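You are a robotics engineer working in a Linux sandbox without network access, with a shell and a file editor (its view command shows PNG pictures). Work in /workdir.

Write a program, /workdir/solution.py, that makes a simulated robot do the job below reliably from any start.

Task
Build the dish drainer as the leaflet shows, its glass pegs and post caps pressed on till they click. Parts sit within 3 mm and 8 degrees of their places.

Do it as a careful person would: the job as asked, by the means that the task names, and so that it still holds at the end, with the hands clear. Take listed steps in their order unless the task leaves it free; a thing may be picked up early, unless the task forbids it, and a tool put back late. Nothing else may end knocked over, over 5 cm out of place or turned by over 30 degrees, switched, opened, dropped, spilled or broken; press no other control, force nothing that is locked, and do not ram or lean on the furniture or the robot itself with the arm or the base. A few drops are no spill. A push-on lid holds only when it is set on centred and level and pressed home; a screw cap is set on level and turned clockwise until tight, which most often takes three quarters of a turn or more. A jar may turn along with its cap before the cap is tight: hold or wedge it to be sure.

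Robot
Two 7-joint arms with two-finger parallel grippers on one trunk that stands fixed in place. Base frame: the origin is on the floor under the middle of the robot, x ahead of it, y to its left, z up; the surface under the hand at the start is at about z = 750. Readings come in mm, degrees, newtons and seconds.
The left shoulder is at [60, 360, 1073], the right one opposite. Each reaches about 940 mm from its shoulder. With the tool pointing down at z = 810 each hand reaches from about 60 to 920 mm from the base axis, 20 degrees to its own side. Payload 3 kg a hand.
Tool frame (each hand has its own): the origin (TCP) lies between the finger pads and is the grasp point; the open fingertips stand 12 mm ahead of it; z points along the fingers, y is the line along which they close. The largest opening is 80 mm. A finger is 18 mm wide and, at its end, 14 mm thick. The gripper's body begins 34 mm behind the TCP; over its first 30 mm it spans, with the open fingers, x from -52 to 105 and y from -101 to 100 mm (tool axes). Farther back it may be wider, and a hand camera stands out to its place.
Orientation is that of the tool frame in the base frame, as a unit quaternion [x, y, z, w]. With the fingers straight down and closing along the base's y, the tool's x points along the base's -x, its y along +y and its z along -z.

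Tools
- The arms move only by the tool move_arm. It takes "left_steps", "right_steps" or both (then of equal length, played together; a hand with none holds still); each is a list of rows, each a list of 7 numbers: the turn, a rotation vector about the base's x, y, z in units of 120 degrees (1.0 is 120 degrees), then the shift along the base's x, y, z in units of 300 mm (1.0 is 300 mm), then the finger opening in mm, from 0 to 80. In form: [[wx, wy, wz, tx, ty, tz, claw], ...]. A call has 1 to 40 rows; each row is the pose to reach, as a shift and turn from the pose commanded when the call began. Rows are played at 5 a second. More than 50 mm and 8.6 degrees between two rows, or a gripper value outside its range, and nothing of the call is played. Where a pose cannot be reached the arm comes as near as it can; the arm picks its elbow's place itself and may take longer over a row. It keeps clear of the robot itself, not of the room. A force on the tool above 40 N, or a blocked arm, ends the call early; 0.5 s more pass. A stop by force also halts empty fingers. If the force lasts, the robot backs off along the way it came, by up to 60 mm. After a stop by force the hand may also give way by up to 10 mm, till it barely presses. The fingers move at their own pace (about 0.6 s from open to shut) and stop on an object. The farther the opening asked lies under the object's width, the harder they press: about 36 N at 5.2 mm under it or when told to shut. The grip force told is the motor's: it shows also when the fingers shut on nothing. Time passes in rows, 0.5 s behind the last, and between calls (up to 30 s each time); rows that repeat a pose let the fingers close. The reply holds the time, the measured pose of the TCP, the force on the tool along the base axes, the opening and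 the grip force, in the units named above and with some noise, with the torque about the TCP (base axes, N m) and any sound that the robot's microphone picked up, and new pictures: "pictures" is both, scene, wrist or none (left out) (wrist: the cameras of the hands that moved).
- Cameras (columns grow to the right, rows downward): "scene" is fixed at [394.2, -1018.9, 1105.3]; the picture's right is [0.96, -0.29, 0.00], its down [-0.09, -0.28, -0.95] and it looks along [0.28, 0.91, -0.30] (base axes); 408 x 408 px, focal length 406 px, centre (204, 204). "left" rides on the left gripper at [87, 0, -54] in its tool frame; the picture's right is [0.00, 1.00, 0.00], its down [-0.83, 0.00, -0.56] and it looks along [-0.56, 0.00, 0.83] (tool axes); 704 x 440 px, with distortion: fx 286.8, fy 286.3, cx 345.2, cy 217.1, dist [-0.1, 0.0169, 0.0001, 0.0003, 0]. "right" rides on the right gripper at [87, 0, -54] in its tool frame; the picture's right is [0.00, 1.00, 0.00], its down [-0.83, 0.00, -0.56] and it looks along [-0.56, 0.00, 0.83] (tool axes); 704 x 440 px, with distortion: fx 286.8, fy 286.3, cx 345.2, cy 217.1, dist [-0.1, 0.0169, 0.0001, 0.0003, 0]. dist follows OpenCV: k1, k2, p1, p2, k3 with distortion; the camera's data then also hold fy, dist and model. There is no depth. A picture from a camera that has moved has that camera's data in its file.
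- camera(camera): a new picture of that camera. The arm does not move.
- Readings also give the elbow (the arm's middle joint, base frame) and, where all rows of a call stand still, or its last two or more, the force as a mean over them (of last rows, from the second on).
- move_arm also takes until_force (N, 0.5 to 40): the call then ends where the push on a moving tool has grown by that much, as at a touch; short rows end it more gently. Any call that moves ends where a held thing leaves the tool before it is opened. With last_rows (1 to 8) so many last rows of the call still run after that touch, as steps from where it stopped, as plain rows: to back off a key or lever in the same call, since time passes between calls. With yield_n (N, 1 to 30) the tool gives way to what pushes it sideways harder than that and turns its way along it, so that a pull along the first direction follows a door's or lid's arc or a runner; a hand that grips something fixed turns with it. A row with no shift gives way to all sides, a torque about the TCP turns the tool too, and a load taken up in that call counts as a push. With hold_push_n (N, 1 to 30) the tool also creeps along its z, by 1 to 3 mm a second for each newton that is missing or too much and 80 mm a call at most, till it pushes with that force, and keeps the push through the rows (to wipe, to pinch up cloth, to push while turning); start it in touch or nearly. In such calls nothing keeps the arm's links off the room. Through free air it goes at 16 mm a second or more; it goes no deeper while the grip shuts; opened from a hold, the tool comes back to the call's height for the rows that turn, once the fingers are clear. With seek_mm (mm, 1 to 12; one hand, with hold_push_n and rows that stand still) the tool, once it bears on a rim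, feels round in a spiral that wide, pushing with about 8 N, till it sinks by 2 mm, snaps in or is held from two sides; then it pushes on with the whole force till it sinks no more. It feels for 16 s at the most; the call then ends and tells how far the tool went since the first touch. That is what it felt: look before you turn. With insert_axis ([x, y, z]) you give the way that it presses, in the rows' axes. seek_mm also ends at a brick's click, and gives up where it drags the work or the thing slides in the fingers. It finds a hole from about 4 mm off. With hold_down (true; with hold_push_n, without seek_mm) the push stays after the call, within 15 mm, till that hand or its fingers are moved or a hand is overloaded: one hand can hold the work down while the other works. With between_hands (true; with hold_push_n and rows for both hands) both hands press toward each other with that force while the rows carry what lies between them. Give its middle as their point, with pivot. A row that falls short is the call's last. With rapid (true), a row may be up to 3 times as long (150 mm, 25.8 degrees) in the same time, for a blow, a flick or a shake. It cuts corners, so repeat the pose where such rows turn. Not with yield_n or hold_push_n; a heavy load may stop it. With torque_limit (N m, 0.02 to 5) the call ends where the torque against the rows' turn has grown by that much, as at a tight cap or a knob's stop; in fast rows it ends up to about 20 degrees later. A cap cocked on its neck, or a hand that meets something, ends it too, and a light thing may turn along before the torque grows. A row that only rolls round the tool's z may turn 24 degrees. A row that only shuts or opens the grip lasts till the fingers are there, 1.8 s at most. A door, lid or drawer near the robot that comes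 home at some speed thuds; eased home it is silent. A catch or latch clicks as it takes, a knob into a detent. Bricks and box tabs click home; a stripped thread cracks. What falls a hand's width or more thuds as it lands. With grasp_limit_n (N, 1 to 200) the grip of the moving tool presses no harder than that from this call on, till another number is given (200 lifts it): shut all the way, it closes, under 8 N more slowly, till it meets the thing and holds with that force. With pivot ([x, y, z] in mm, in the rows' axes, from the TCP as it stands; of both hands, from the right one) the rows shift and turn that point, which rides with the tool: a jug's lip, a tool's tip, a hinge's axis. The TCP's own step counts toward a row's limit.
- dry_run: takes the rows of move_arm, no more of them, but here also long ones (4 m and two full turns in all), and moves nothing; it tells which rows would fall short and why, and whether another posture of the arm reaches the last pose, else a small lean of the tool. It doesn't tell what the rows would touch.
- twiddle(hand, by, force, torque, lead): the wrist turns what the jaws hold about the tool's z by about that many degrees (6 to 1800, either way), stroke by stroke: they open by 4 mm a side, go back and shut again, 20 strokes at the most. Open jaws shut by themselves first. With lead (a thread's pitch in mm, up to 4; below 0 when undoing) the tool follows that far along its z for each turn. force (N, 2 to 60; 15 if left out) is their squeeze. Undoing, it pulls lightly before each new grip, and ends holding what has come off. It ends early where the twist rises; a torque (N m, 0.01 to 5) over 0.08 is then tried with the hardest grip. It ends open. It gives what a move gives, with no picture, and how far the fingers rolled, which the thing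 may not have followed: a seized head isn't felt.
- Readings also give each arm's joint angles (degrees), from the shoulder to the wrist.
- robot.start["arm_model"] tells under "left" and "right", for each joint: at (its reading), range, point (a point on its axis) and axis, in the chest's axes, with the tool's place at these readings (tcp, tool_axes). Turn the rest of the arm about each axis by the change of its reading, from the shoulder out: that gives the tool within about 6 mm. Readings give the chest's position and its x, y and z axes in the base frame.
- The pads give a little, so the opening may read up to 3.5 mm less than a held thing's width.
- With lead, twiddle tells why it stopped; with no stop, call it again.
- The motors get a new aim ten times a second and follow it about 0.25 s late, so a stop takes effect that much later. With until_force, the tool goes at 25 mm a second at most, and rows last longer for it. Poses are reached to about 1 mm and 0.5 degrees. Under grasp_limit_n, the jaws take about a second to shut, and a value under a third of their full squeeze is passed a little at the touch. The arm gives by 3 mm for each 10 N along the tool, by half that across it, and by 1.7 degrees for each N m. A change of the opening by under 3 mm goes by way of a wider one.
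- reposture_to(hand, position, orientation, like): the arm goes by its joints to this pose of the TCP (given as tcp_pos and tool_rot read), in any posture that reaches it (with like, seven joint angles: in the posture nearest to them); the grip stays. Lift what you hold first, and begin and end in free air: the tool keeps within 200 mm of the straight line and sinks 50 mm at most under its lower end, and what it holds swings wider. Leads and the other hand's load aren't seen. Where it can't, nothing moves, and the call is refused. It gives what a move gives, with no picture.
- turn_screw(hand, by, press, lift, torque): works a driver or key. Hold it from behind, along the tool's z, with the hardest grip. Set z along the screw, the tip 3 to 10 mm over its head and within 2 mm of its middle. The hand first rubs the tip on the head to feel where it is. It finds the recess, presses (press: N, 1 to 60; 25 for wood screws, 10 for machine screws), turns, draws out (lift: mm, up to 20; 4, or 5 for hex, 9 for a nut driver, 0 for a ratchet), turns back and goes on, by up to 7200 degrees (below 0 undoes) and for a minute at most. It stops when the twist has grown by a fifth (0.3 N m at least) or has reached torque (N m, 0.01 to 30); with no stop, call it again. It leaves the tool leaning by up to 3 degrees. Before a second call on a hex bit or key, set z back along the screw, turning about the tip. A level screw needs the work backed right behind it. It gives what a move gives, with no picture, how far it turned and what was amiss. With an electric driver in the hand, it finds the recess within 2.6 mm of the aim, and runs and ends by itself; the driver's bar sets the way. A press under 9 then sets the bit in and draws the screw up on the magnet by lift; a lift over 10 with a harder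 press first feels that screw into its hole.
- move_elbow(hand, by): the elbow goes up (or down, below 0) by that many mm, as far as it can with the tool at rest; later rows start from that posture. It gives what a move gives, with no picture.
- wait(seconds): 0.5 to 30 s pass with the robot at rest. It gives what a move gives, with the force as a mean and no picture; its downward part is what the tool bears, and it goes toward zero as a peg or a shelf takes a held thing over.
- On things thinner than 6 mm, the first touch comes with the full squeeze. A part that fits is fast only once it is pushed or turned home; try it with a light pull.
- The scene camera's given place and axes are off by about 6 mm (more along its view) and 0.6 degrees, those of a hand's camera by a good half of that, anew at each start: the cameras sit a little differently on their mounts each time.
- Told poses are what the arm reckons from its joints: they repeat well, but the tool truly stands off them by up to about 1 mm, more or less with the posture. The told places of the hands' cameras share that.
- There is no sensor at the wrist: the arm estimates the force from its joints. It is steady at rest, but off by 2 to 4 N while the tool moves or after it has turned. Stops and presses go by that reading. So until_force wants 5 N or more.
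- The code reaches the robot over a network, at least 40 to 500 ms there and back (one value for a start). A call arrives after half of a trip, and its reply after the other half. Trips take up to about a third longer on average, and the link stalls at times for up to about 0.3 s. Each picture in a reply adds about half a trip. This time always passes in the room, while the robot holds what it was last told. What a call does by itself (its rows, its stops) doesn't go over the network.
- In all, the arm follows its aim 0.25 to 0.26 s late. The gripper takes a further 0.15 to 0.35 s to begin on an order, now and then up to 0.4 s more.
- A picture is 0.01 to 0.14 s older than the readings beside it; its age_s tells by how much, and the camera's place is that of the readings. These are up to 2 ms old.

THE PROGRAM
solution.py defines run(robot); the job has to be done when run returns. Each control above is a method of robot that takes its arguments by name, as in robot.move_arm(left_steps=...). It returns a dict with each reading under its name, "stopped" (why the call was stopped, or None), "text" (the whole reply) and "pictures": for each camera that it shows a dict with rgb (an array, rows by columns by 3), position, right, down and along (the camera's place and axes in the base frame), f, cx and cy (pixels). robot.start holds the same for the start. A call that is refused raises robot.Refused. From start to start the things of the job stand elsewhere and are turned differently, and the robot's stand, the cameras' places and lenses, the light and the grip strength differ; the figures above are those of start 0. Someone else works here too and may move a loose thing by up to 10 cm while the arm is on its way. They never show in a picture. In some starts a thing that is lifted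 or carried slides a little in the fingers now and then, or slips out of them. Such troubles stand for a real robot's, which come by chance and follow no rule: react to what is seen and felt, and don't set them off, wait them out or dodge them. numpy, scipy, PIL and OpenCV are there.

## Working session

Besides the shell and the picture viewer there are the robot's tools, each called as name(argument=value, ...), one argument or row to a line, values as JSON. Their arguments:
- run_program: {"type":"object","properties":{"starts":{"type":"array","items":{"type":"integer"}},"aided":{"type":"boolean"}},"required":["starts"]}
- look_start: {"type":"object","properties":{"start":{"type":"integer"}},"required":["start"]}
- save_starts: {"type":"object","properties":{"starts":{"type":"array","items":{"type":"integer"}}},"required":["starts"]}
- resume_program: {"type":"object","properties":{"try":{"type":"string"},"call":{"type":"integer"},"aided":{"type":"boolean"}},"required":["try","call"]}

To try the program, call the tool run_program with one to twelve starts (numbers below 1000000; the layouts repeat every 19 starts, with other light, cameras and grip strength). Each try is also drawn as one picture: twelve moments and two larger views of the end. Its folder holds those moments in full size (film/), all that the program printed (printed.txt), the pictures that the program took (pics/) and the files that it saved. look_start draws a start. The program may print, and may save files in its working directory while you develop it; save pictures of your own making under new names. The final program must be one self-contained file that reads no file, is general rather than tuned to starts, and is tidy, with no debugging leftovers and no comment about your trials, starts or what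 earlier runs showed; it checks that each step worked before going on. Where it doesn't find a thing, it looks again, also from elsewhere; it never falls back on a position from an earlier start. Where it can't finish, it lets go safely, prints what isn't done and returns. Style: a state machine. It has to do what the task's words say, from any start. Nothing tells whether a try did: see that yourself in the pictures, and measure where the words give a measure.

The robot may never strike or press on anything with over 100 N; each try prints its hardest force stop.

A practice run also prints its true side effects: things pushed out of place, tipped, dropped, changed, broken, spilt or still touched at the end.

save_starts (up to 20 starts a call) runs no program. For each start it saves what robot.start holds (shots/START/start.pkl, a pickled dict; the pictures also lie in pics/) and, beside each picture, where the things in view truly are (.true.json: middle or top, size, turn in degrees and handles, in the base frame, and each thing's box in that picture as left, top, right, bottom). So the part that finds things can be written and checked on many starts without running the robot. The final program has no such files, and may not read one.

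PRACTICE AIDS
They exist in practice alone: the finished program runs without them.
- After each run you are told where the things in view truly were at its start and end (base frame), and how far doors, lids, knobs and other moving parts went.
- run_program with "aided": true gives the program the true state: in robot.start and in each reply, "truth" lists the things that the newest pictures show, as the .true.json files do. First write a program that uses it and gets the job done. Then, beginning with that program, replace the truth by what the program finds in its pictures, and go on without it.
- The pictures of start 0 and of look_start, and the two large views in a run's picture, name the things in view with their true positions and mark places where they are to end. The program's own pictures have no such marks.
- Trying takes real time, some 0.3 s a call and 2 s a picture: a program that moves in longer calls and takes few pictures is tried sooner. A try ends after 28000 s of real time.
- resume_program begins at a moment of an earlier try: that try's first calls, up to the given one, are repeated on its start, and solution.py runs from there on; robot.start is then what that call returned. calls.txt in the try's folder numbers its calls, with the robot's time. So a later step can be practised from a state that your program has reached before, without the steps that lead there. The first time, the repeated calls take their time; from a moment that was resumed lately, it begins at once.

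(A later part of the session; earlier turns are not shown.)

```bash
cd /workdir; wc -l src/*; cat dev/hook.py | head -60; cat mk.sh
```

```text
    97 src/a_geometry.py
   169 src/b_shapes.py
   246 src/c_models.py
   411 src/d_vision.py
   418 src/e_scene.py
   206 src/f_arm.py
   445 src/g_plan.py
   481 src/h_job.py
  2473 total


# ---- development only
import pickle,time,traceback,os
np.set_printoptions(precision=1,suppress=True,linewidth=250)
import resource
_SF=open('shots.pkl','wb');_SH=[];_LOG=open('log.txt','w');_J=[]
def _f(x):
    if isinstance(x,(list,tuple)):return '('+' '.join(map(_f,x))+')'
    if isinstance(x,np.ndarray):return '['+' '.join('%.1f'%v for v in x.ravel())+']'
    if isinstance(x,(float,np.floating)):return '%.2f'%x
    return str(x)
def _log(*a): _LOG.write(' '.join(map(_f,a))+'\n');_LOG.flush()
def _state(j):
    sc=j.scene;p=j.plan
    return dict(sought=j.sought and j.sought.name,spot=j.spot,base=sc.base,trays=[a for _,a in sc.trays],leaflet=[a for _,a in sc.leaflet],loose=[(q.kind.name,q.at,q.merit,q.moves) for q in sc.loose],
      fitted=[(k.name,[s is x for x in dict(STEPS)[k]].index(True)) for k,s in sc.fitted],cams={a.side:(a.camera.mount,a.camera.wood) for a in j.arms},
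      arms={a.side:(a.at,a.width,a.held_width) for a in j.arms},
      plan=p and dict(arm=p.arm.side,kind=p.part.kind.name,at=p.part.at,grasp=p.grasp,grip=p.grip,goal=p.goal,seat=p.seat,topples=p.topples,width=p.width,opening=p.opening))
_look=Arm.look
def _look2(s,*a):
    v=_look(s,*a);p=dict(s.reply['pictures'][s.side]);p['rgb']=cv2.imencode('.png',np.asarray(p['rgb']))[1]
    _SH.append(0);pickle.dump(dict(tag=_J[0].now,hand=s.side,pic=p,tool=v.tool,w=s.width,truth=s.reply.get('truth'),state=_state(_J[0])),_SF);_SF.flush();return v
Arm.look=_look2
_take=Arm._take;_N=[0]
def _take2(s,r):
    _N[0]+=1
    if r.get('heard') or (r['stopped'] and 'as much as was asked' not in r['stopped']): _log('   !',s.side,r['clock'],r.get('heard'),(r['stopped'] or '')[:130],r[s.side+'_tcp_pos'],r[s.side+'_gripper_width'])
    return _take(s,r)
Arm._take=_take2
_TR=open('trace.txt','w');_play=Arm.play
def _play2(s,path,**o):
    try:return _play(s,path,**o)
    finally:
        r=s.reply;_TR.write(' '.join(map(_f,[r['clock'],_J[0].now,s.side[0],len(path),path[-1][:3,3],'err',(s.at-path[-1])[:3,3],turn_of(s.at[:3,:3]@path[-1][:3,:3].T),'F',np.array(s.read('force')),'w',s.width,'q',np.round(s.read('joint angles')).astype(int).tolist(),{k:v for k,v in o.items() if k!='insert_axis'} or '',
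          [(k,str(v)[:90]) for k,v in r.items() if k not in s.robot.start and 'allow' not in k and 'mean' not in k and 'so far' not in k] or '']))+'\n');_TR.flush()
Arm.play=_play2
def _wrap(n):
    f=getattr(Job,n)
    def g(j):
        j.now=n;j.note='';j.scene.quality='';t=time.process_time();k=len(_SH);b=j.scene.base;r=None;L=list(j.scene.loose)
        try:
            if n=='choose' and max(a.reply['clock'] for a in j.arms)>TCAP:_log('SAID TIMECAP');return State.FINISH
            r=f(j)
            if n=='survey':pickle.dump(dict(ground=j.scene.ground,table=j.scene.table),_SF)
            return r
        finally:
            p=j.plan;x=[]
            if n=='choose' and p:x=['==',p.part.kind.name,p.arm.side,p.cost,p.part.centre,'->',p.goal[:3,3],'tilt',round(p.part.tilt),'seat' if p.seat is not None else 'TOPPLE' if p.topples else 'DOWN%d'%Part(p.part.kind,p.goal).tilt if p.width else 'DRAG','lean',round(float(lean(p.grasp))),round(float(lean(p.goal@p.grip)))]
            if n in('survey','search','look_round'):x=[(q.kind.name[-4:],q.centre.round().astype(int).tolist(),round(q.tilt),q.merit) for q in j.scene.loose if q not in L and (n!='survey' or q.kind not in PACKED or q.merit<.5 or q.tilt>3)]+['missing',[j.scene.missing(k) for k in KINDS]]
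            if b is not None and j.scene.base is not b:x+=['base',j.scene.quality,offset(b,j.scene.base)[[0,1,2,5]]]
            if x or j.note!='':_log(n,'#%d-%d'%(k,len(_SH)-1) if len(_SH)>k else '','t%d'%max(a.reply['clock'] for a in j.arms),'%.0fs'%(time.process_time()-t),j.note,*x)
    setattr(Job,n,g)
for _s in State:
    if _s is not State.DONE:_wrap(_s.name.lower())
_sb=Job.setback
import builtins
def print(*a): _log('SAID',*[str(x)[:110] for x in a])
def _sb2(j,w,s): return _sb(j,w,s)
Job.setback=_sb2
#!/bin/bash
cd /workdir; if [ "$1" = final ]; then cat src/*.py > solution.py; else cat src/*.py dev/hook.py > solution.py; fi; python -m py_compile solution.py
```

```bash
cd /workdir; cat src/g_plan.py
```

```text
# ---------------------------------------------------------------- planning

HAND_POINTS = HAND.skin(13)
FINGER_MARGINS, FINGER_COSTS = (1.25, 2.5, 5, 9), np.array([3.0, 1.5, 0.4, 0.0])
TIP_CLEARANCE = 1.3
STEEPEST = 67                   # how far the tool may lean


@cache
def finger_points(opening):
    return finger_shape(opening).skin(5)


@dataclass(eq=False)
class Grip:
    """A way to hold a part: the tool in the part's frame, the width there, and how much higher it would still hold."""
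    at: np.ndarray
    width: float
    slack: float
    cost: float


def grips(kind, spots, width, slack, frame=np.eye(4), tilts=range(-165, 181, 15)):
    """The grips at spots (x, z, cost) of a frame, at every tilt that keeps the hand off the part."""
    found, points = [], kind.shape.skin(4)
    for (x, z, cost), tilt in itertools.product(spots, tilts):
        at = frame @ tool_pose((x, 0, z), 0, tilt)
        if not HAND.holds(apply(inverse(at), points), 2).any():
            found.append(Grip(at, width, slack, cost))
    return found


GRIPS = {
    HOOP: grips(HOOP, [(0, 58, 0)], 6, 8) + grips(HOOP, [(0, 73, 3)], 6, 4, tilts=[0]),
    PEG: grips(PEG, [(0, 64, 0), (0, 70, 0.4), (0, 40, 0.6)], 13, 10),
    CUP: (grips(CUP, [(0, 74, 0), (0, 81, 0.4), (0, 67, 0.3)], 54, 8) + grips(CUP, [(0, 44, 0.6)], 52, 8)
          + grips(CUP, [(0, 16, 1)], 49, 8)),
    POST: grips(POST, [(0, 101, 0)], 9, 8) + grips(POST, [(0, 73, 0.5), (0, 50, 0.8)], 16, 10),
    LONG_RAIL: grips(LONG_RAIL, [(x, 6, abs(x) / 30) for x in range(-105, 106, 15)], 22, 15),
    SHORT_RAIL: grips(SHORT_RAIL, [(x, 6, abs(x) / 30) for x in range(-45, 46, 15)], 22, 15),
    CAP: grips(CAP, [(0, 14, 0), (0, 16, 0.3), (0, 8, 0.5), (0, 1, 1)], 21, 8),
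}
# Further grips, for parts that have fallen over.
ON_EDGE = pose((0, 0, 6), turn((90, 0, 0)))
FROM_EITHER_FACE = (*range(-45, 46, 15), *range(135, 226, 15))
ODD_GRIPS = {
    HOOP: (grips(HOOP, [(0, 56, 1)], 19, 14, flat(0, 0, 0, 90), (-65, -60, -45, -40, 40, 45, 60, 65))
           + grips(HOOP, [(0, 42, 1)], 19, 13, flat(0, 0, 0, 90), (*range(-135, -44, 15), *range(45, 136, 15)))
           + grips(HOOP, [(-25, 0, 1.5), (25, 0, 1.5)], 19, 13, shifted(ON_EDGE, 3.5 * UP), FROM_EITHER_FACE)
           + grips(HOOP, [(-21, 0, 2.5), (21, 0, 2.5)], 7, 12, shifted(ON_EDGE, 62.5 * UP), FROM_EITHER_FACE)
           + [grip for side in (-1, 1) for grip in grips(HOOP, [(0, 0, 2)], 6, 12, pose((40.7 * side, 0, 40),
              turn((0, 90 - 9 * side, 0)) @ ON_EDGE[:3, :3]), FROM_EITHER_FACE)]
           + grips(HOOP, [(0, 12, 1), (-38, 10, 1), (38, 10, 1), (-40, 44, 1.5), (40, 44, 1.5)], 6, 8)),
    PEG: grips(PEG, [(0, 12, 1)], 14, 10),
    POST: grips(POST, [(0, 10, 1), (0, 30, 1)], 16, 10) + grips(POST, [(0, 112, 1)], 9, 8),
    LONG_RAIL: grips(LONG_RAIL, [(x, z, 1) for x in (-90, -45, 0, 45, 90) for z in (-12, 12)], 12, 6, ON_EDGE),
    SHORT_RAIL: grips(SHORT_RAIL, [(x, z, 1) for x in (-45, 0, 45) for z in (-12, 12)], 12, 6, ON_EDGE),
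}


def alike(kind, at):
    """The poses that a part cannot be told apart in."""
    return np.array([at @ flat(0, 0, 0, spin) for spin in range(0, 360, 15 if kind.is_round else 180)])


def lowered(kind, at):
    """A low resting pose, and the same a little higher for fingers that reach below the part."""
    return np.concatenate([alike(kind, shifted(at, rise * UP)) for rise in (2, 10)])


def toppling(kind, at):
    """Leaning poses from which a part falls into a low resting pose when it is let go."""
    centre, points = pose(Part(kind, at).centre), kind.hull.skin(10)
    leans = [centre @ pose(rotation=turn(turn((0, 0, way))[0] * kind.topple)) @ inverse(centre)
             for way in range(0, 360, 30)]
    poses = np.concatenate([tip @ alike(kind, at)[::1 + 2 * kind.is_round] for tip in leans])
    poses[:, 2, 3] += apply(at, points)[:, 2].min() + 6 - apply_each(poses, points)[..., 2].min(1)
    return poses


def nearest_alike(kind, at, present):
    """Of those poses, the one that takes the least turn from the present one."""
    if kind.is_round:
        return pose(at[:3, 3], swing(present[:3, 2], at[:3, 2]) @ present[:3, :3])
    return max(alike(kind, at), key=lambda other: other[:3, 0] @ present[:3, 0])


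def lean(poses):
    """How far the tool is from pointing straight down."""
    return np.degrees(np.arccos(np.clip(-poses[..., 2, 2], -1, 1)))


def hand_cost(arm, relief, poses):
    """How awkward and how cramped each pose is for the arm and the hand; endless where it cannot be had."""
    cost, joints = arm.posture(poses)
    cost[relief.depth(joints, [12])[0] > 0] = np.inf
    possible = np.isfinite(cost)
    clear = relief.depth(apply_each(poses[possible], HAND_POINTS), (6, 12, 22)) < [[-3], [-6], [-12]]
    cost[possible] += np.array([np.inf, 2.0, 0.6, 0.0])[clear.sum(0)]
    return cost


def release_cost(arm, relief, poses, width):
    cost = hand_cost(arm, relief, poses) + excess(lean(poses), 0, STEEPEST) + lean(poses) / 20
    clear = relief.depth(apply_each(poses, finger_points(width + 8)), FINGER_MARGINS) < -0.5
    return cost + np.r_[np.inf, FINGER_COSTS][clear.sum(0)]


@dataclass
class Transfer:
    """One pick and place: the tool's pose at the pick, and the pose that the part is to get. Width 0 drags it."""
    cost: float
    arm: Arm
    part: Part
    grasp: np.ndarray
    grip: np.ndarray        # the tool in the part's frame once the fingers have squared it
    width: float
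    opening: float
    goal: np.ndarray = None
    seat: np.ndarray = None     # its place in the drainer; none if it is only set down elsewhere
    topples: bool = False       # it is let go leaning


def brushes(part, tool, opening):
    """Whether the open fingers meet the part itself on their way straight down."""
    rim = apply(part.at, part.kind.shape.outline(apply(inverse(part.at), part.centre + 1e4 * UP))[0])
    back = inverse(tool)
    return finger_shape(opening).hides(apply(back, rim), apply(back, part.centre - 1e4 * UP), 0.9).any()


def grasps(arm, relief, part, usable=None):
    """For each grip, the best way in which an arm can take up a part with it."""
    at, tries = part.at, []
    if usable is None:
        usable = GRIPS[part.kind] + ODD_GRIPS.get(part.kind, []) * bool(part.tilt > 20)
    if part.kind.is_round and part.tilt > 1:
        at = at @ flat(0, 0, 0, np.degrees(np.arctan2(at[2, 1], at[2, 0])))
    for frame, grip in itertools.product(alike(part.kind, at), usable):
        tool = frame @ grip.at
        if lean(tool) < STEEPEST and abs(tool[2, 1]) < (0.25 if part.kind.is_round else 0.72):
            level = pose(tool[:3, 3], swing(tool[:3, 1], tool[:3, 1] * [1, 1, 0]) @ tool[:3, :3])
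            tries.append((grip, tool, level))
    found, best, askew = [], {}, part.kind is HOOP and bool(part.tilt > 10)
    for width, gap in itertools.product({grip.width for grip, _, _ in tries}, (8, 4.5, 16)[:2 + askew]):
        group = [entry for entry in tries if entry[0].width == width]
        points = apply_each(np.array([level for _, _, level in group]), finger_points(width + 2 * gap))
        squeezed = apply_each(np.array([level for _, _, level in group]), finger_points(width))
        rises = np.maximum(relief.depth(points, FINGER_MARGINS), relief.depth(squeezed, [0])) + TIP_CLEARANCE
        for (grip, tool, level), rise in zip(group, np.maximum(rises.T, 0)):
            costs = FINGER_COSTS + 1.5 * excess(rise, 0.4 * grip.slack, grip.slack)
            cost = costs.min() + grip.cost + 3 * abs(tool[2, 1]) + abs(8 - gap) / 5 + lean(level) / 30
            if np.isfinite(cost):
                grasp = shifted(level, rise[costs.argmin()] * UP)
                held = inverse(part.at) @ tool @ inverse(level) @ grasp
                found.append((grip, Transfer(cost, arm, part, grasp, held, width, width + 2 * gap)))
    if found:
        for (grip, transfer), cost in zip(found, hand_cost(arm, relief, np.array([t.grasp for _, t in found]))):
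            transfer.cost += cost + sum(3 for tool in part.failed if norm(offset(tool, transfer.grasp)) < 12)
    for grip, transfer in sorted(found, key=lambda entry: entry[1].cost):
        if grip not in best and transfer.cost < np.inf:
            if not (askew and brushes(part, transfer.grasp, transfer.opening)):
                best[grip] = transfer
    return best


def cost_of(transfer):
    return transfer.cost if transfer else np.inf


def best_transfer(choices, relief, goals):
    """Of several grasps, the one that best brings the part to one of the goals."""
    best = None
    for choice in sorted(choices, key=cost_of):
        if choice.cost >= cost_of(best) - 0.3:
            break
        near = goals[lean(goals @ choice.grip) < STEEPEST]
        if len(near):
            costs = choice.cost + release_cost(choice.arm, relief, near @ choice.grip, choice.width)
            if costs.min() < cost_of(best):
                best = replace(choice, cost=costs.min(), goal=near[costs.argmin()])
    return best


def route(arm, relief, goal, load):
    """Poses that lead up, across and down to a goal, no higher than the things on the way call for."""
    start, best = arm.ready if arm.resting else arm.at, None
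    tips = np.vstack([finger_points(arm.width), finger_points(arm.opening), load])
    aside = (520, arm.sign * 200, (start[2, 3] + goal[2, 3]) / 2)
    for toll, via in ((0, []), (60, [pose(aside, start[:3, :3]), pose(aside, goal[:3, :3])])):
        path = np.array([start, *arm.path([start, *via, goal], 12)])
        rise = np.max([relief.depth(apply_each(path, tips), [15])[0],
                       relief.depth(apply_each(path, HAND_POINTS), [4])[0],
                       relief.depth(arm.posture(path)[1], [0])[0]], 0)
        rise[np.cumprod(rise > 500) > 0] = 0
        height = np.max(path[:, 2, 3] + rise) + 22
        if best is None or height + toll < best[0]:
            best = height + toll, height, via
    _, height, via = best
    if height > 1180:
        raise Blocked("no clear way")
    up, *across = (shifted(at, max(height - at[2, 3], 0) * UP) for at in (start, *via, goal))
    ascent, descent = [up, up] * bool(height > start[2, 3]), [across[-1], goal] * bool(height > goal[2, 3])
    return [start] * arm.resting + ascent + across + descent


def close_poses(arm, relief, tool):
    """Two poses, side by side behind one of the tool's, that look at what lies between its fingers there."""
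    found = []
    for side in (-1, 1):
        tries = np.array([shifted(nudged(tool, (0, side * aside, -80, 0, 0, 0)), rise * UP)
                          for rise in range(0, 151, 25) for aside in (55, 20, -10)])
        clear = relief.depth(apply_each(tries, finger_points(80)), [10])[0] < -10
        found += list(tries[clear & np.isfinite(hand_cost(arm, relief, tries))][:1])
    return found or [shifted(tool, 80 * UP)]


def round_poses(arm, relief, spot):
    """Poses from which an arm's camera looks down on a spot from several sides, past its own fingers."""
    found, fingers = [], finger_points(80)
    for way in ((-110, -100), (-110, 100), (40, 100), (40, -100)):
        tries, corner = [], spot[:2] + way
        for back, height, raised in itertools.product((0, 50, 100, 150), (250, 310, 380), (0, 15)):
            place = corner + back * unit((560, arm.sign * 200) - corner)
            pitch = 22 - raised - np.degrees(np.arctan2(spot[0] - place[0], height - 20))
            tries.append(camera_pose((*place, TABLE + height), 0, pitch))
        tries = np.array(tries)
        clear = relief.depth(apply_each(tries, fingers), [15])[0] < (-130 if arm.held_width else -40)
        found += list(tries[clear & np.isfinite(hand_cost(arm, relief, tries))][:1])
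    return found


def side_poses(arm, holder, relief, points, screens):
    """Poses from which an arm's camera sees points of what the other arm holds from the side; the best first."""
    poses, costs, fingers, across = [], [], finger_shape(80), holder.at[:3, 1]
    for span, elevation, yaw, pitch in itertools.product((240, 320, 400), (25, 35, 50), range(0, 360, 15), (0, -20)):
        way = turn((0, 0, yaw)) @ turn((0, elevation, 0)) @ [1, 0, 0]
        poses.append(camera_pose(points.mean(0) - span * way, yaw, pitch))
        costs.append(span / 100 - pitch / 50 - 5 * abs(way @ across))
    poses = np.array(poses)
    apart = norm(arm.posture(poses)[1][:, :, None] - holder.posture(holder.at[None])[1]).min((1, 2))
    costs = costs + hand_cost(arm, relief, poses) + excess(apart, 220, 110)
    costs[relief.depth(apply_each(poses, fingers.skin(9)), [15])[0] > -15] = np.inf
    for k in np.flatnonzero(np.isfinite(costs)):
        eye = poses[k] @ Camera.NOMINAL
        local = apply(inverse(eye), points)
        seen = (np.abs(local[:, :2]) < local[:, 2:] * (1.1, 0.7)).all(1)
        costs[k] -= 10 * np.mean(seen & unscreened(eye[:3, 3], points, [(fingers, poses[k]), *screens]))
    return poses[np.argsort(costs)[:np.isfinite(costs).sum()]]


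def resting_places(kind, posture, inland, reliefs, crews):
    """Poses all over the table at which a part can be set down; first the roomy ones that each crew reaches well."""
    height = np.max([relief.layers[0][::2, ::2] for relief in reliefs], 0)
    levels = [TABLE, TABLE + PLATE]
    if kind is HOOP and posture is LYING:       # it also lies across empty slots
        height, levels = ndimage.grey_closing(height, 15), levels + [TABLE + 21]
    bare = sum(ndimage.distance_transform_edt(np.abs(height - level) < 1.5) * CELL for level in levels)
    bare = np.minimum(bare, inland - 20).astype(np.float32)
    room = ndimage.distance_transform_edt(height < TABLE + 35) * CELL
    merit = np.minimum(room, 130) / 25 + np.minimum(bare, 45) / 15 + np.minimum(inland, 120) / 50
    for arms in crews:
        merit -= np.maximum(np.min([arm.span(MAP_X, MAP_Y) for arm in arms], 0) - 660, 0) / 25
    cells, extent, places = np.argwhere(bare[::3, ::3] > 12) * 3, kind.extent(posture)[:2], []
    yaws = [0] if kind.is_round and posture is UPRIGHT else np.arange(12) * (30 if posture is LYING else 15)
    for yaw in yaws:
        spine = np.linspace(-0.5, 0.5, 15)[:, None] * (turn((0, 0, yaw))[:2, :2] @ (extent - extent.min())) / CELL
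        fitting = cells[sample(bare, (cells[:, None] + spine)[..., ::-1]).min(1) > 0.65 * extent.min() + 6]
        if kind.is_round and posture is LYING:
            track = np.outer((-100, 100), turn((0, 0, yaw))[:2, 1]) / CELL
            fitting = fitting[sample(inland, (fitting[:, None] + track)[..., ::-1]).min(1) > 0]
        while len(fitting):
            cell = tuple(fitting[merit[tuple(fitting.T)].argmax()])
            places.append((merit[cell], kind.resting(posture, MAP_X[cell], MAP_Y[cell], height[cell], yaw)))
            fitting = fitting[norm(fitting - cell) * CELL > 45 + 6 * len(yaws)]
    return [at for _, at in sorted(places, key=lambda place: -place[0])]


class Planner:
    """Chooses which part goes where next, with which arm and grip."""
    DETOUR = 4.0                # what setting a part down on the way is reckoned to cost
    AWKWARD = 7.0               # the cost from which that is thought of

    def __init__(self, scene, arms):
        self.scene, self.arms = scene, arms

    def choices(self, relief, part):
        return [choice for arm in self.arms for choice in grasps(arm, relief, part).values()]

    def direct(self, relief, part, seats):
        """For each seat the best transfer straight to it, if there is one."""
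        choices = self.choices(relief, part)
        found = [best_transfer(choices, relief, alike(part.kind, self.scene.base @ seat)) for seat in seats]
        return [transfer and replace(transfer, seat=seat) for transfer, seat in zip(found, seats)]

    def takers(self, seats):
        """The arms that reach one of the seats well."""
        spans = {arm: min(arm.span(*(self.scene.base @ seat)[:2, 3]) for seat in seats) for arm in self.arms}
        return [arm for arm in self.arms if spans[arm] <= max(min(spans.values()), 720)]

    def righting(self, kind, seats, relief):
        """A function that tells what it costs to get a lying part upright, in a seat or on the table."""
        places = resting_places(kind, UPRIGHT, self.scene.inland, [relief], [self.takers(seats)])
        goals = [(0, [self.scene.base @ seat for seat in seats]), (self.DETOUR, places[:10 if kind.is_round else 120])]
        tolls = {arm: {} for arm in self.arms}
        for arm, grip, (toll, poses) in itertools.product(self.arms, GRIPS[kind] + ODD_GRIPS.get(kind, []), goals):
            if poses and 90 - STEEPEST < lean(grip.at) < STEEPEST:
                tools = np.concatenate([alike(kind, at) for at in poses]) @ grip.at
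                toll += release_cost(arm, relief, tools, grip.width).min()
                if toll < tolls[arm].get(grip, np.inf):
                    tolls[arm][grip] = toll
        return lambda part: min((choice.cost + tolls[arm][grip] for arm in self.arms
                                 for grip, choice in grasps(arm, relief, part, tolls[arm]).items()), default=np.inf)

    def detour(self, part, seats, limit=np.inf):
        """The best transfer to a place from which the part, once it is due, reaches a seat within a cost.
        It stands the part there or, failing that, lays it down so that it can be stood up."""
        kind, best = part.kind, None
        now, later = self.scene.relief(part), self.scene.when_due(kind).relief(part)
        choices = sorted(self.choices(now, part), key=cost_of)
        if not choices:
            return None
        crews = {choice.arm for choice in choices if choice.cost < choices[0].cost + 1.5}, self.takers(seats)
        postures = (UPRIGHT,) if kind in RAILS else (UPRIGHT, LYING)
        ways = list(zip(postures, (alike, lowered)))
        ways += [(posture, toppling) for posture in postures if kind.extent(posture)[2] < 25]
        righting = cache(lambda: self.righting(kind, seats, later))
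        for posture, variants in ways if part.tilt > 20 else ways[:1]:
            for weighed, place in enumerate(resting_places(kind, posture, self.scene.inland, (now, later), crews)):
                if posture is LYING:
                    onward = righting()(Part(kind, place))
                    first = onward < min(limit, cost_of(best) - 1) and best_transfer(choices, now, variants(kind, place))
                else:
                    first = best_transfer(choices, now, variants(kind, place))
                    onward = first and min(map(cost_of, self.direct(later, Part(kind, place), seats)))
                if first and onward < limit and first.cost / 3 + onward < cost_of(best):
                    best = replace(first, cost=first.cost / 3 + onward, topples=variants is toppling)
                if cost_of(best) < (1 + self.DETOUR + weighed / 20 if posture is LYING else 1 + weighed / 5):
                    break
            if best:
                break
        return best

    def dragging(self, part):
        """A pull with the shut fingertips, pressed on a part, to where there is room to grasp it."""
        relief, fingers = self.scene.relief(part), finger_points(0)
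        points = apply(part.at, part.kind.shape.skin(5))
        if np.ptp(points[:, 2]) > 65:
            return None
        tops = np.c_[points[:, :2], Relief(0 * self.scene.ground, [(part.kind.shape, part.at)]).height(points, [2])[0]]
        crest = [top for top in tops if top[2] > tops[norm((tops - top)[:, :2]) < 9, 2].max() - 2]
        crest = sorted(crest, key=lambda top: norm((top - points.mean(0))[:2]))[::len(crest) // 6 + 1]
        tools = np.array([tool_pose(top, yaw, pitch) @ pose((0, 0, -12)) for top in crest
                          for pitch in (0, -25) for yaw in range(0, 360, 30)])
        costs, sunk = norm(tools[:, :3, 3] - points.mean(0)) / 15, max(relief.depth(points, [0])[0], 0)
        ways = [length * turn((0, 0, yaw))[0] for length in (25, 50, 80) for yaw in range(0, 360, 20)]
        ways = [0 * UP] + [way for way in ways
                           if relief.depth(points + np.linspace(0, way, 12)[:, None], [0]).max() < sunk + 2
                           and sample(self.scene.inland, ((part.centre + way)[:2] - Relief.ORIGIN)[::-1] / CELL) > 40]
        gains = [min(map(cost_of, self.choices(relief, Part(part.kind, shifted(part.at, way)))), default=np.inf)
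                 + 3 * np.mean(relief.height(points + way, [10, 20, 35]) > points[:, 2] + 3) for way in ways]
        for way in np.array(ways)[np.argsort(gains)[:np.sum(np.array(gains) + 1 < gains[0])]]:
            sweep = np.concatenate([pose(share * way) @ tools for share in (0, 0.25, 0.5, 0.75, 1)])
            caught = np.where(relief.depth(apply_each(sweep, fingers), [2])[0] > -3, np.inf, 0)
            totals = [costs + (hand_cost(arm, relief, sweep) + caught).reshape(5, -1).max(0) for arm in self.arms]
            arm, tool = np.unravel_index(np.argmin(totals), np.shape(totals))
            if np.isfinite(totals[arm][tool]):
                return Transfer(0, self.arms[arm], part, tools[tool], inverse(part.at) @ tools[tool], 0, 0,
                                shifted(part.at, way))
        return None

    def making_room(self, part, most):
        """A transfer that takes away a neighbour, fitted or not, if no more than so many keep the hands from a part."""
        scene, trial, blockers = self.scene, copy.copy(self.scene), []
        locked = (PEG, CAP, *FRAME) if any(kind is CAP for kind, _ in scene.fitted) else (PEG,)
        trial.loose, trial.fitted = [], [(kind, seat) for kind, seat in scene.fitted if kind in locked]
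        if not self.choices(trial.relief(), part):
            return None
        movable = {Part(kind, scene.base @ seat): seat for kind, seat in scene.fitted if kind not in locked}
        movable |= {other: None for other in scene.loose if other is not part}
        for other in sorted(movable, key=lambda other: -norm(other.centre - part.centre)):
            trial.loose.append(other)
            if norm(other.centre - part.centre) < 300 and not self.choices(trial.relief(), part):
                blockers.append(trial.loose.pop())
        if not 0 < len(blockers) <= most:
            return None
        other, seat = blockers[-1], movable[blockers[-1]]
        if seat is None:
            seats = sorted(scene.open_seats(other.kind), key=lambda place: -distance(scene.base @ place, part.at))
            ways = self.direct(scene.relief(other), other, seats) if other.kind is part.kind is scene.due else []
            return next(filter(None, ways), None) or self.detour(other, seats)
        rails = [entry for entry in scene.fitted if entry[0] in RAILS]
        kind, seat = rails[-1] if rails and other.kind in FRAME else (other.kind, seat)
        transfer = self.detour(scene.mark_loose(kind, seat), [seat])
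        if not transfer:
            scene.mark_fitted(scene.loose[-1], seat)
        return transfer

    def freeing(self, part):
        """A step toward getting at a part that no hand can take up."""
        return self.making_room(part, 1 + part.moves) or self.dragging(part) or self.making_room(part, np.inf)

    def crowding(self, part):
        """How far a hand over the part may reach over the base."""
        return max(125 - self.scene.off_base(part), 0)

    def emptying(self, due):
        """A transfer that gets a later part out of the drainer, where it has fallen."""
        for kind, seats in STEPS[KINDS.index(due) + 1:]:
            for part in self.scene.stock(kind):
                if self.scene.off_base(part) < 0:
                    if transfer := self.detour(part, seats) or self.freeing(part):
                        return transfer
        return None

    def clearing(self, due):
        """A transfer that brings a later part to a better place while there is still room to get at it."""
        for kind, seats in STEPS[KINDS.index(due) + 1:]:
            for part in self.scene.stock(kind):
                if not part.moves and (part.tilt > 20 or self.crowding(part)):
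                    now = min(map(cost_of, self.choices(self.scene.relief(part), part)), default=np.inf)
                    later = min(map(cost_of, self.direct(self.scene.when_due(kind).relief(part), part, seats)))
                    if later > now + 3 and (transfer := self.detour(part, seats, later - 2)):
                        return transfer
        return None

    def next_transfer(self, kind, seats):
        """Share out the parts among the open seats. The hardest pair goes first; else the nearest part goes to the
        farthest seat, so that little is carried over other parts."""
        parts = sorted(self.scene.stock(kind), key=self.scene.off_base)
        seats = sorted(seats, key=lambda seat: -distance(self.scene.base @ seat, parts[-1].at))
        table = [self.direct(self.scene.relief(part), part, seats) for part in parts]
        costs = np.array([[min(cost_of(transfer), 12) for transfer in row] for row in table])
        rows, columns = np.indices(costs.shape)
        urgency = costs - columns * (10 if kind is HOOP else 0.5)
        urgency = urgency + [[self.crowding(part) / 10 + 100 * (part.tilt > 20)] for part in parts]
        costs = costs + 0.05 * (rows - columns) ** 2
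        for row, column in sorted(zip(*linear_sum_assignment(costs)), key=lambda pair: -urgency[pair]):
            part, transfer = parts[row], table[row][column]
            if cost_of(transfer) > self.AWKWARD + 2 * part.moves:
                transfer = self.detour(part, [seats[column]], cost_of(transfer) - self.DETOUR) or transfer
            if transfer := transfer or min(table[row], key=cost_of) or self.freeing(part):
                return transfer
        return None
```

```bash
cd /workdir; grep -n "def next_transfer" -A22 dev/src_015/g_plan.py; cat dev/plan.py; tail -30 dev/hook.py
```

```text
378:    def next_transfer(self, kind, seats):
379-        """Share out the parts among the open seats, and begin with the hardest pair."""
380-        parts = self.scene.stock(kind)
381-        table = [self.direct(self.scene.relief(part), part, seats) for part in parts]
382-        costs = np.array([[min(cost_of(transfer), 12) for transfer in row] for row in table])
383-        urgency = costs + [[self.crowding(part) / 10] for part in parts]
384-        for row, column in sorted(zip(*linear_sum_assignment(costs)), key=lambda pair: -urgency[pair]):
385-            part, transfer = parts[row], table[row][column]
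386-            if cost_of(transfer) > self.AWKWARD + 2 * part.moves:
387-                transfer = self.detour(part, [seats[column]], cost_of(transfer) - self.DETOUR) or transfer
388-            if transfer := transfer or min(table[row], key=cost_of) or self.dragging(part) or self.unfitting(part):
389-                return transfer
390-        return None
391-
392-
from off import *
from multiprocessing import Pool
def one(s):
    sc=scene_of(s);P=Planner(sc,arms());t0=time.time();o=f'{s}:'
    for kind in KINDS:
        o+=' |'
        while sc.stock(kind):
            seats=sc.open_seats(kind)
            t=(len(seats)==len(dict(STEPS)[kind]) and P.clearing(kind)) or P.next_transfer(kind,seats)
            if not t: o+=' NONE';sc.loose.remove(sc.stock(kind)[0]);sc.fitted.append((kind,seats[0]));continue
            o+=f' {t.arm.side[0]}{t.cost:.0f}'+(f'/{lean(t.grasp):.0f}>{lean(t.goal@t.grip):.0f}' if max(lean(t.grasp),lean(t.goal@t.grip))>18 else '');sc.loose.remove(t.part)
            if t.seat is None:
                p=Part(t.part.kind,t.goal,moves=t.part.moves+1);sc.loose.append(p);o+=f'[{p.kind.name.split()[1]} {p.centre[0]:.0f},{p.centre[1]:.0f}{" L"*int(p.tilt>45)}]'
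            else: sc.fitted.append((kind,t.seat))
    return o+f' {time.time()-t0:.0f}s'
if __name__=='__main__':
    for o in Pool(2).imap(one,[int(a) for a in sys.argv[1:]] or range(19)):print(o,flush=True)
    if _s is not State.DONE:_wrap(_s.name.lower())
_sb=Job.setback
import builtins
def print(*a): _log('SAID',*[str(x)[:110] for x in a])
def _sb2(j,w,s): return _sb(j,w,s)
Job.setback=_sb2
INJECT={};TCAP=2200
def _inject(j):
    global SEARCHES,MOST_TRANSFERS
    SEARCHES=1
    rng=np.random.default_rng(int(abs(sum(j.robot.start['left_tcp_pos'])+np.asarray(j.robot.start['pictures']['left']['rgb']).sum())))
    todo={k:int(rng.integers(len(s)))+1 for k,s in STEPS if rng.random()<INJECT.get(k.name.split()[0 if k in RAILS else 1],0)}
    _log('INJECT',[(k.name,n) for k,n in todo.items()]);skipped=[];carry,finish,seats=Job.carry,Job.finish,Scene.open_seats
    Scene.open_seats=lambda s,k:[] if k in skipped else seats(s,k)
    def carry2(j):
        if j.plan.seat is None or todo.get(j.kind)!=len(j.scene.open_seats(j.kind)):return carry(j)
        del todo[j.kind];a=j.arm;j.now='inject';path=a.path([a.at,*j.route(a,j.over_goal(j.kind.depth+HOVER))],30)
        a.play(path[:int(rng.integers(3,len(path)))]);_log('SAID INJECTED',j.kind.name,j.held[:3,3]);a.open(a.width+6);a.play([a.at]*4);raise Dropped
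    def finish2(j):
        due=next((k for k in KINDS if j.scene.open_seats(k)),None)
        if due not in(HOOP,PEG,CUP) or j.plan and j.arm.held_width:return finish(j)
        _log('SAID SKIPPED',due.name);skipped.append(due);j.setbacks=j.dead_ends=j.transfers=0;return State.CHOOSE
    Job.carry,Job.finish=carry2,finish2
def run(robot):
    j=Job(robot);_J.append(j)
    if INJECT:_inject(j)
    try:j.run()
    except Exception:_log(traceback.format_exc());builtins.print(traceback.format_exc()[-300:])
    finally:
        _SF.close();builtins.print('rss',resource.getrusage(0).ru_maxrss//1024,'cpu %.0f'%time.process_time(),'pics',len(_SH),'fitted',len(j.scene.fitted),'setbacks',j.setbacks)
```

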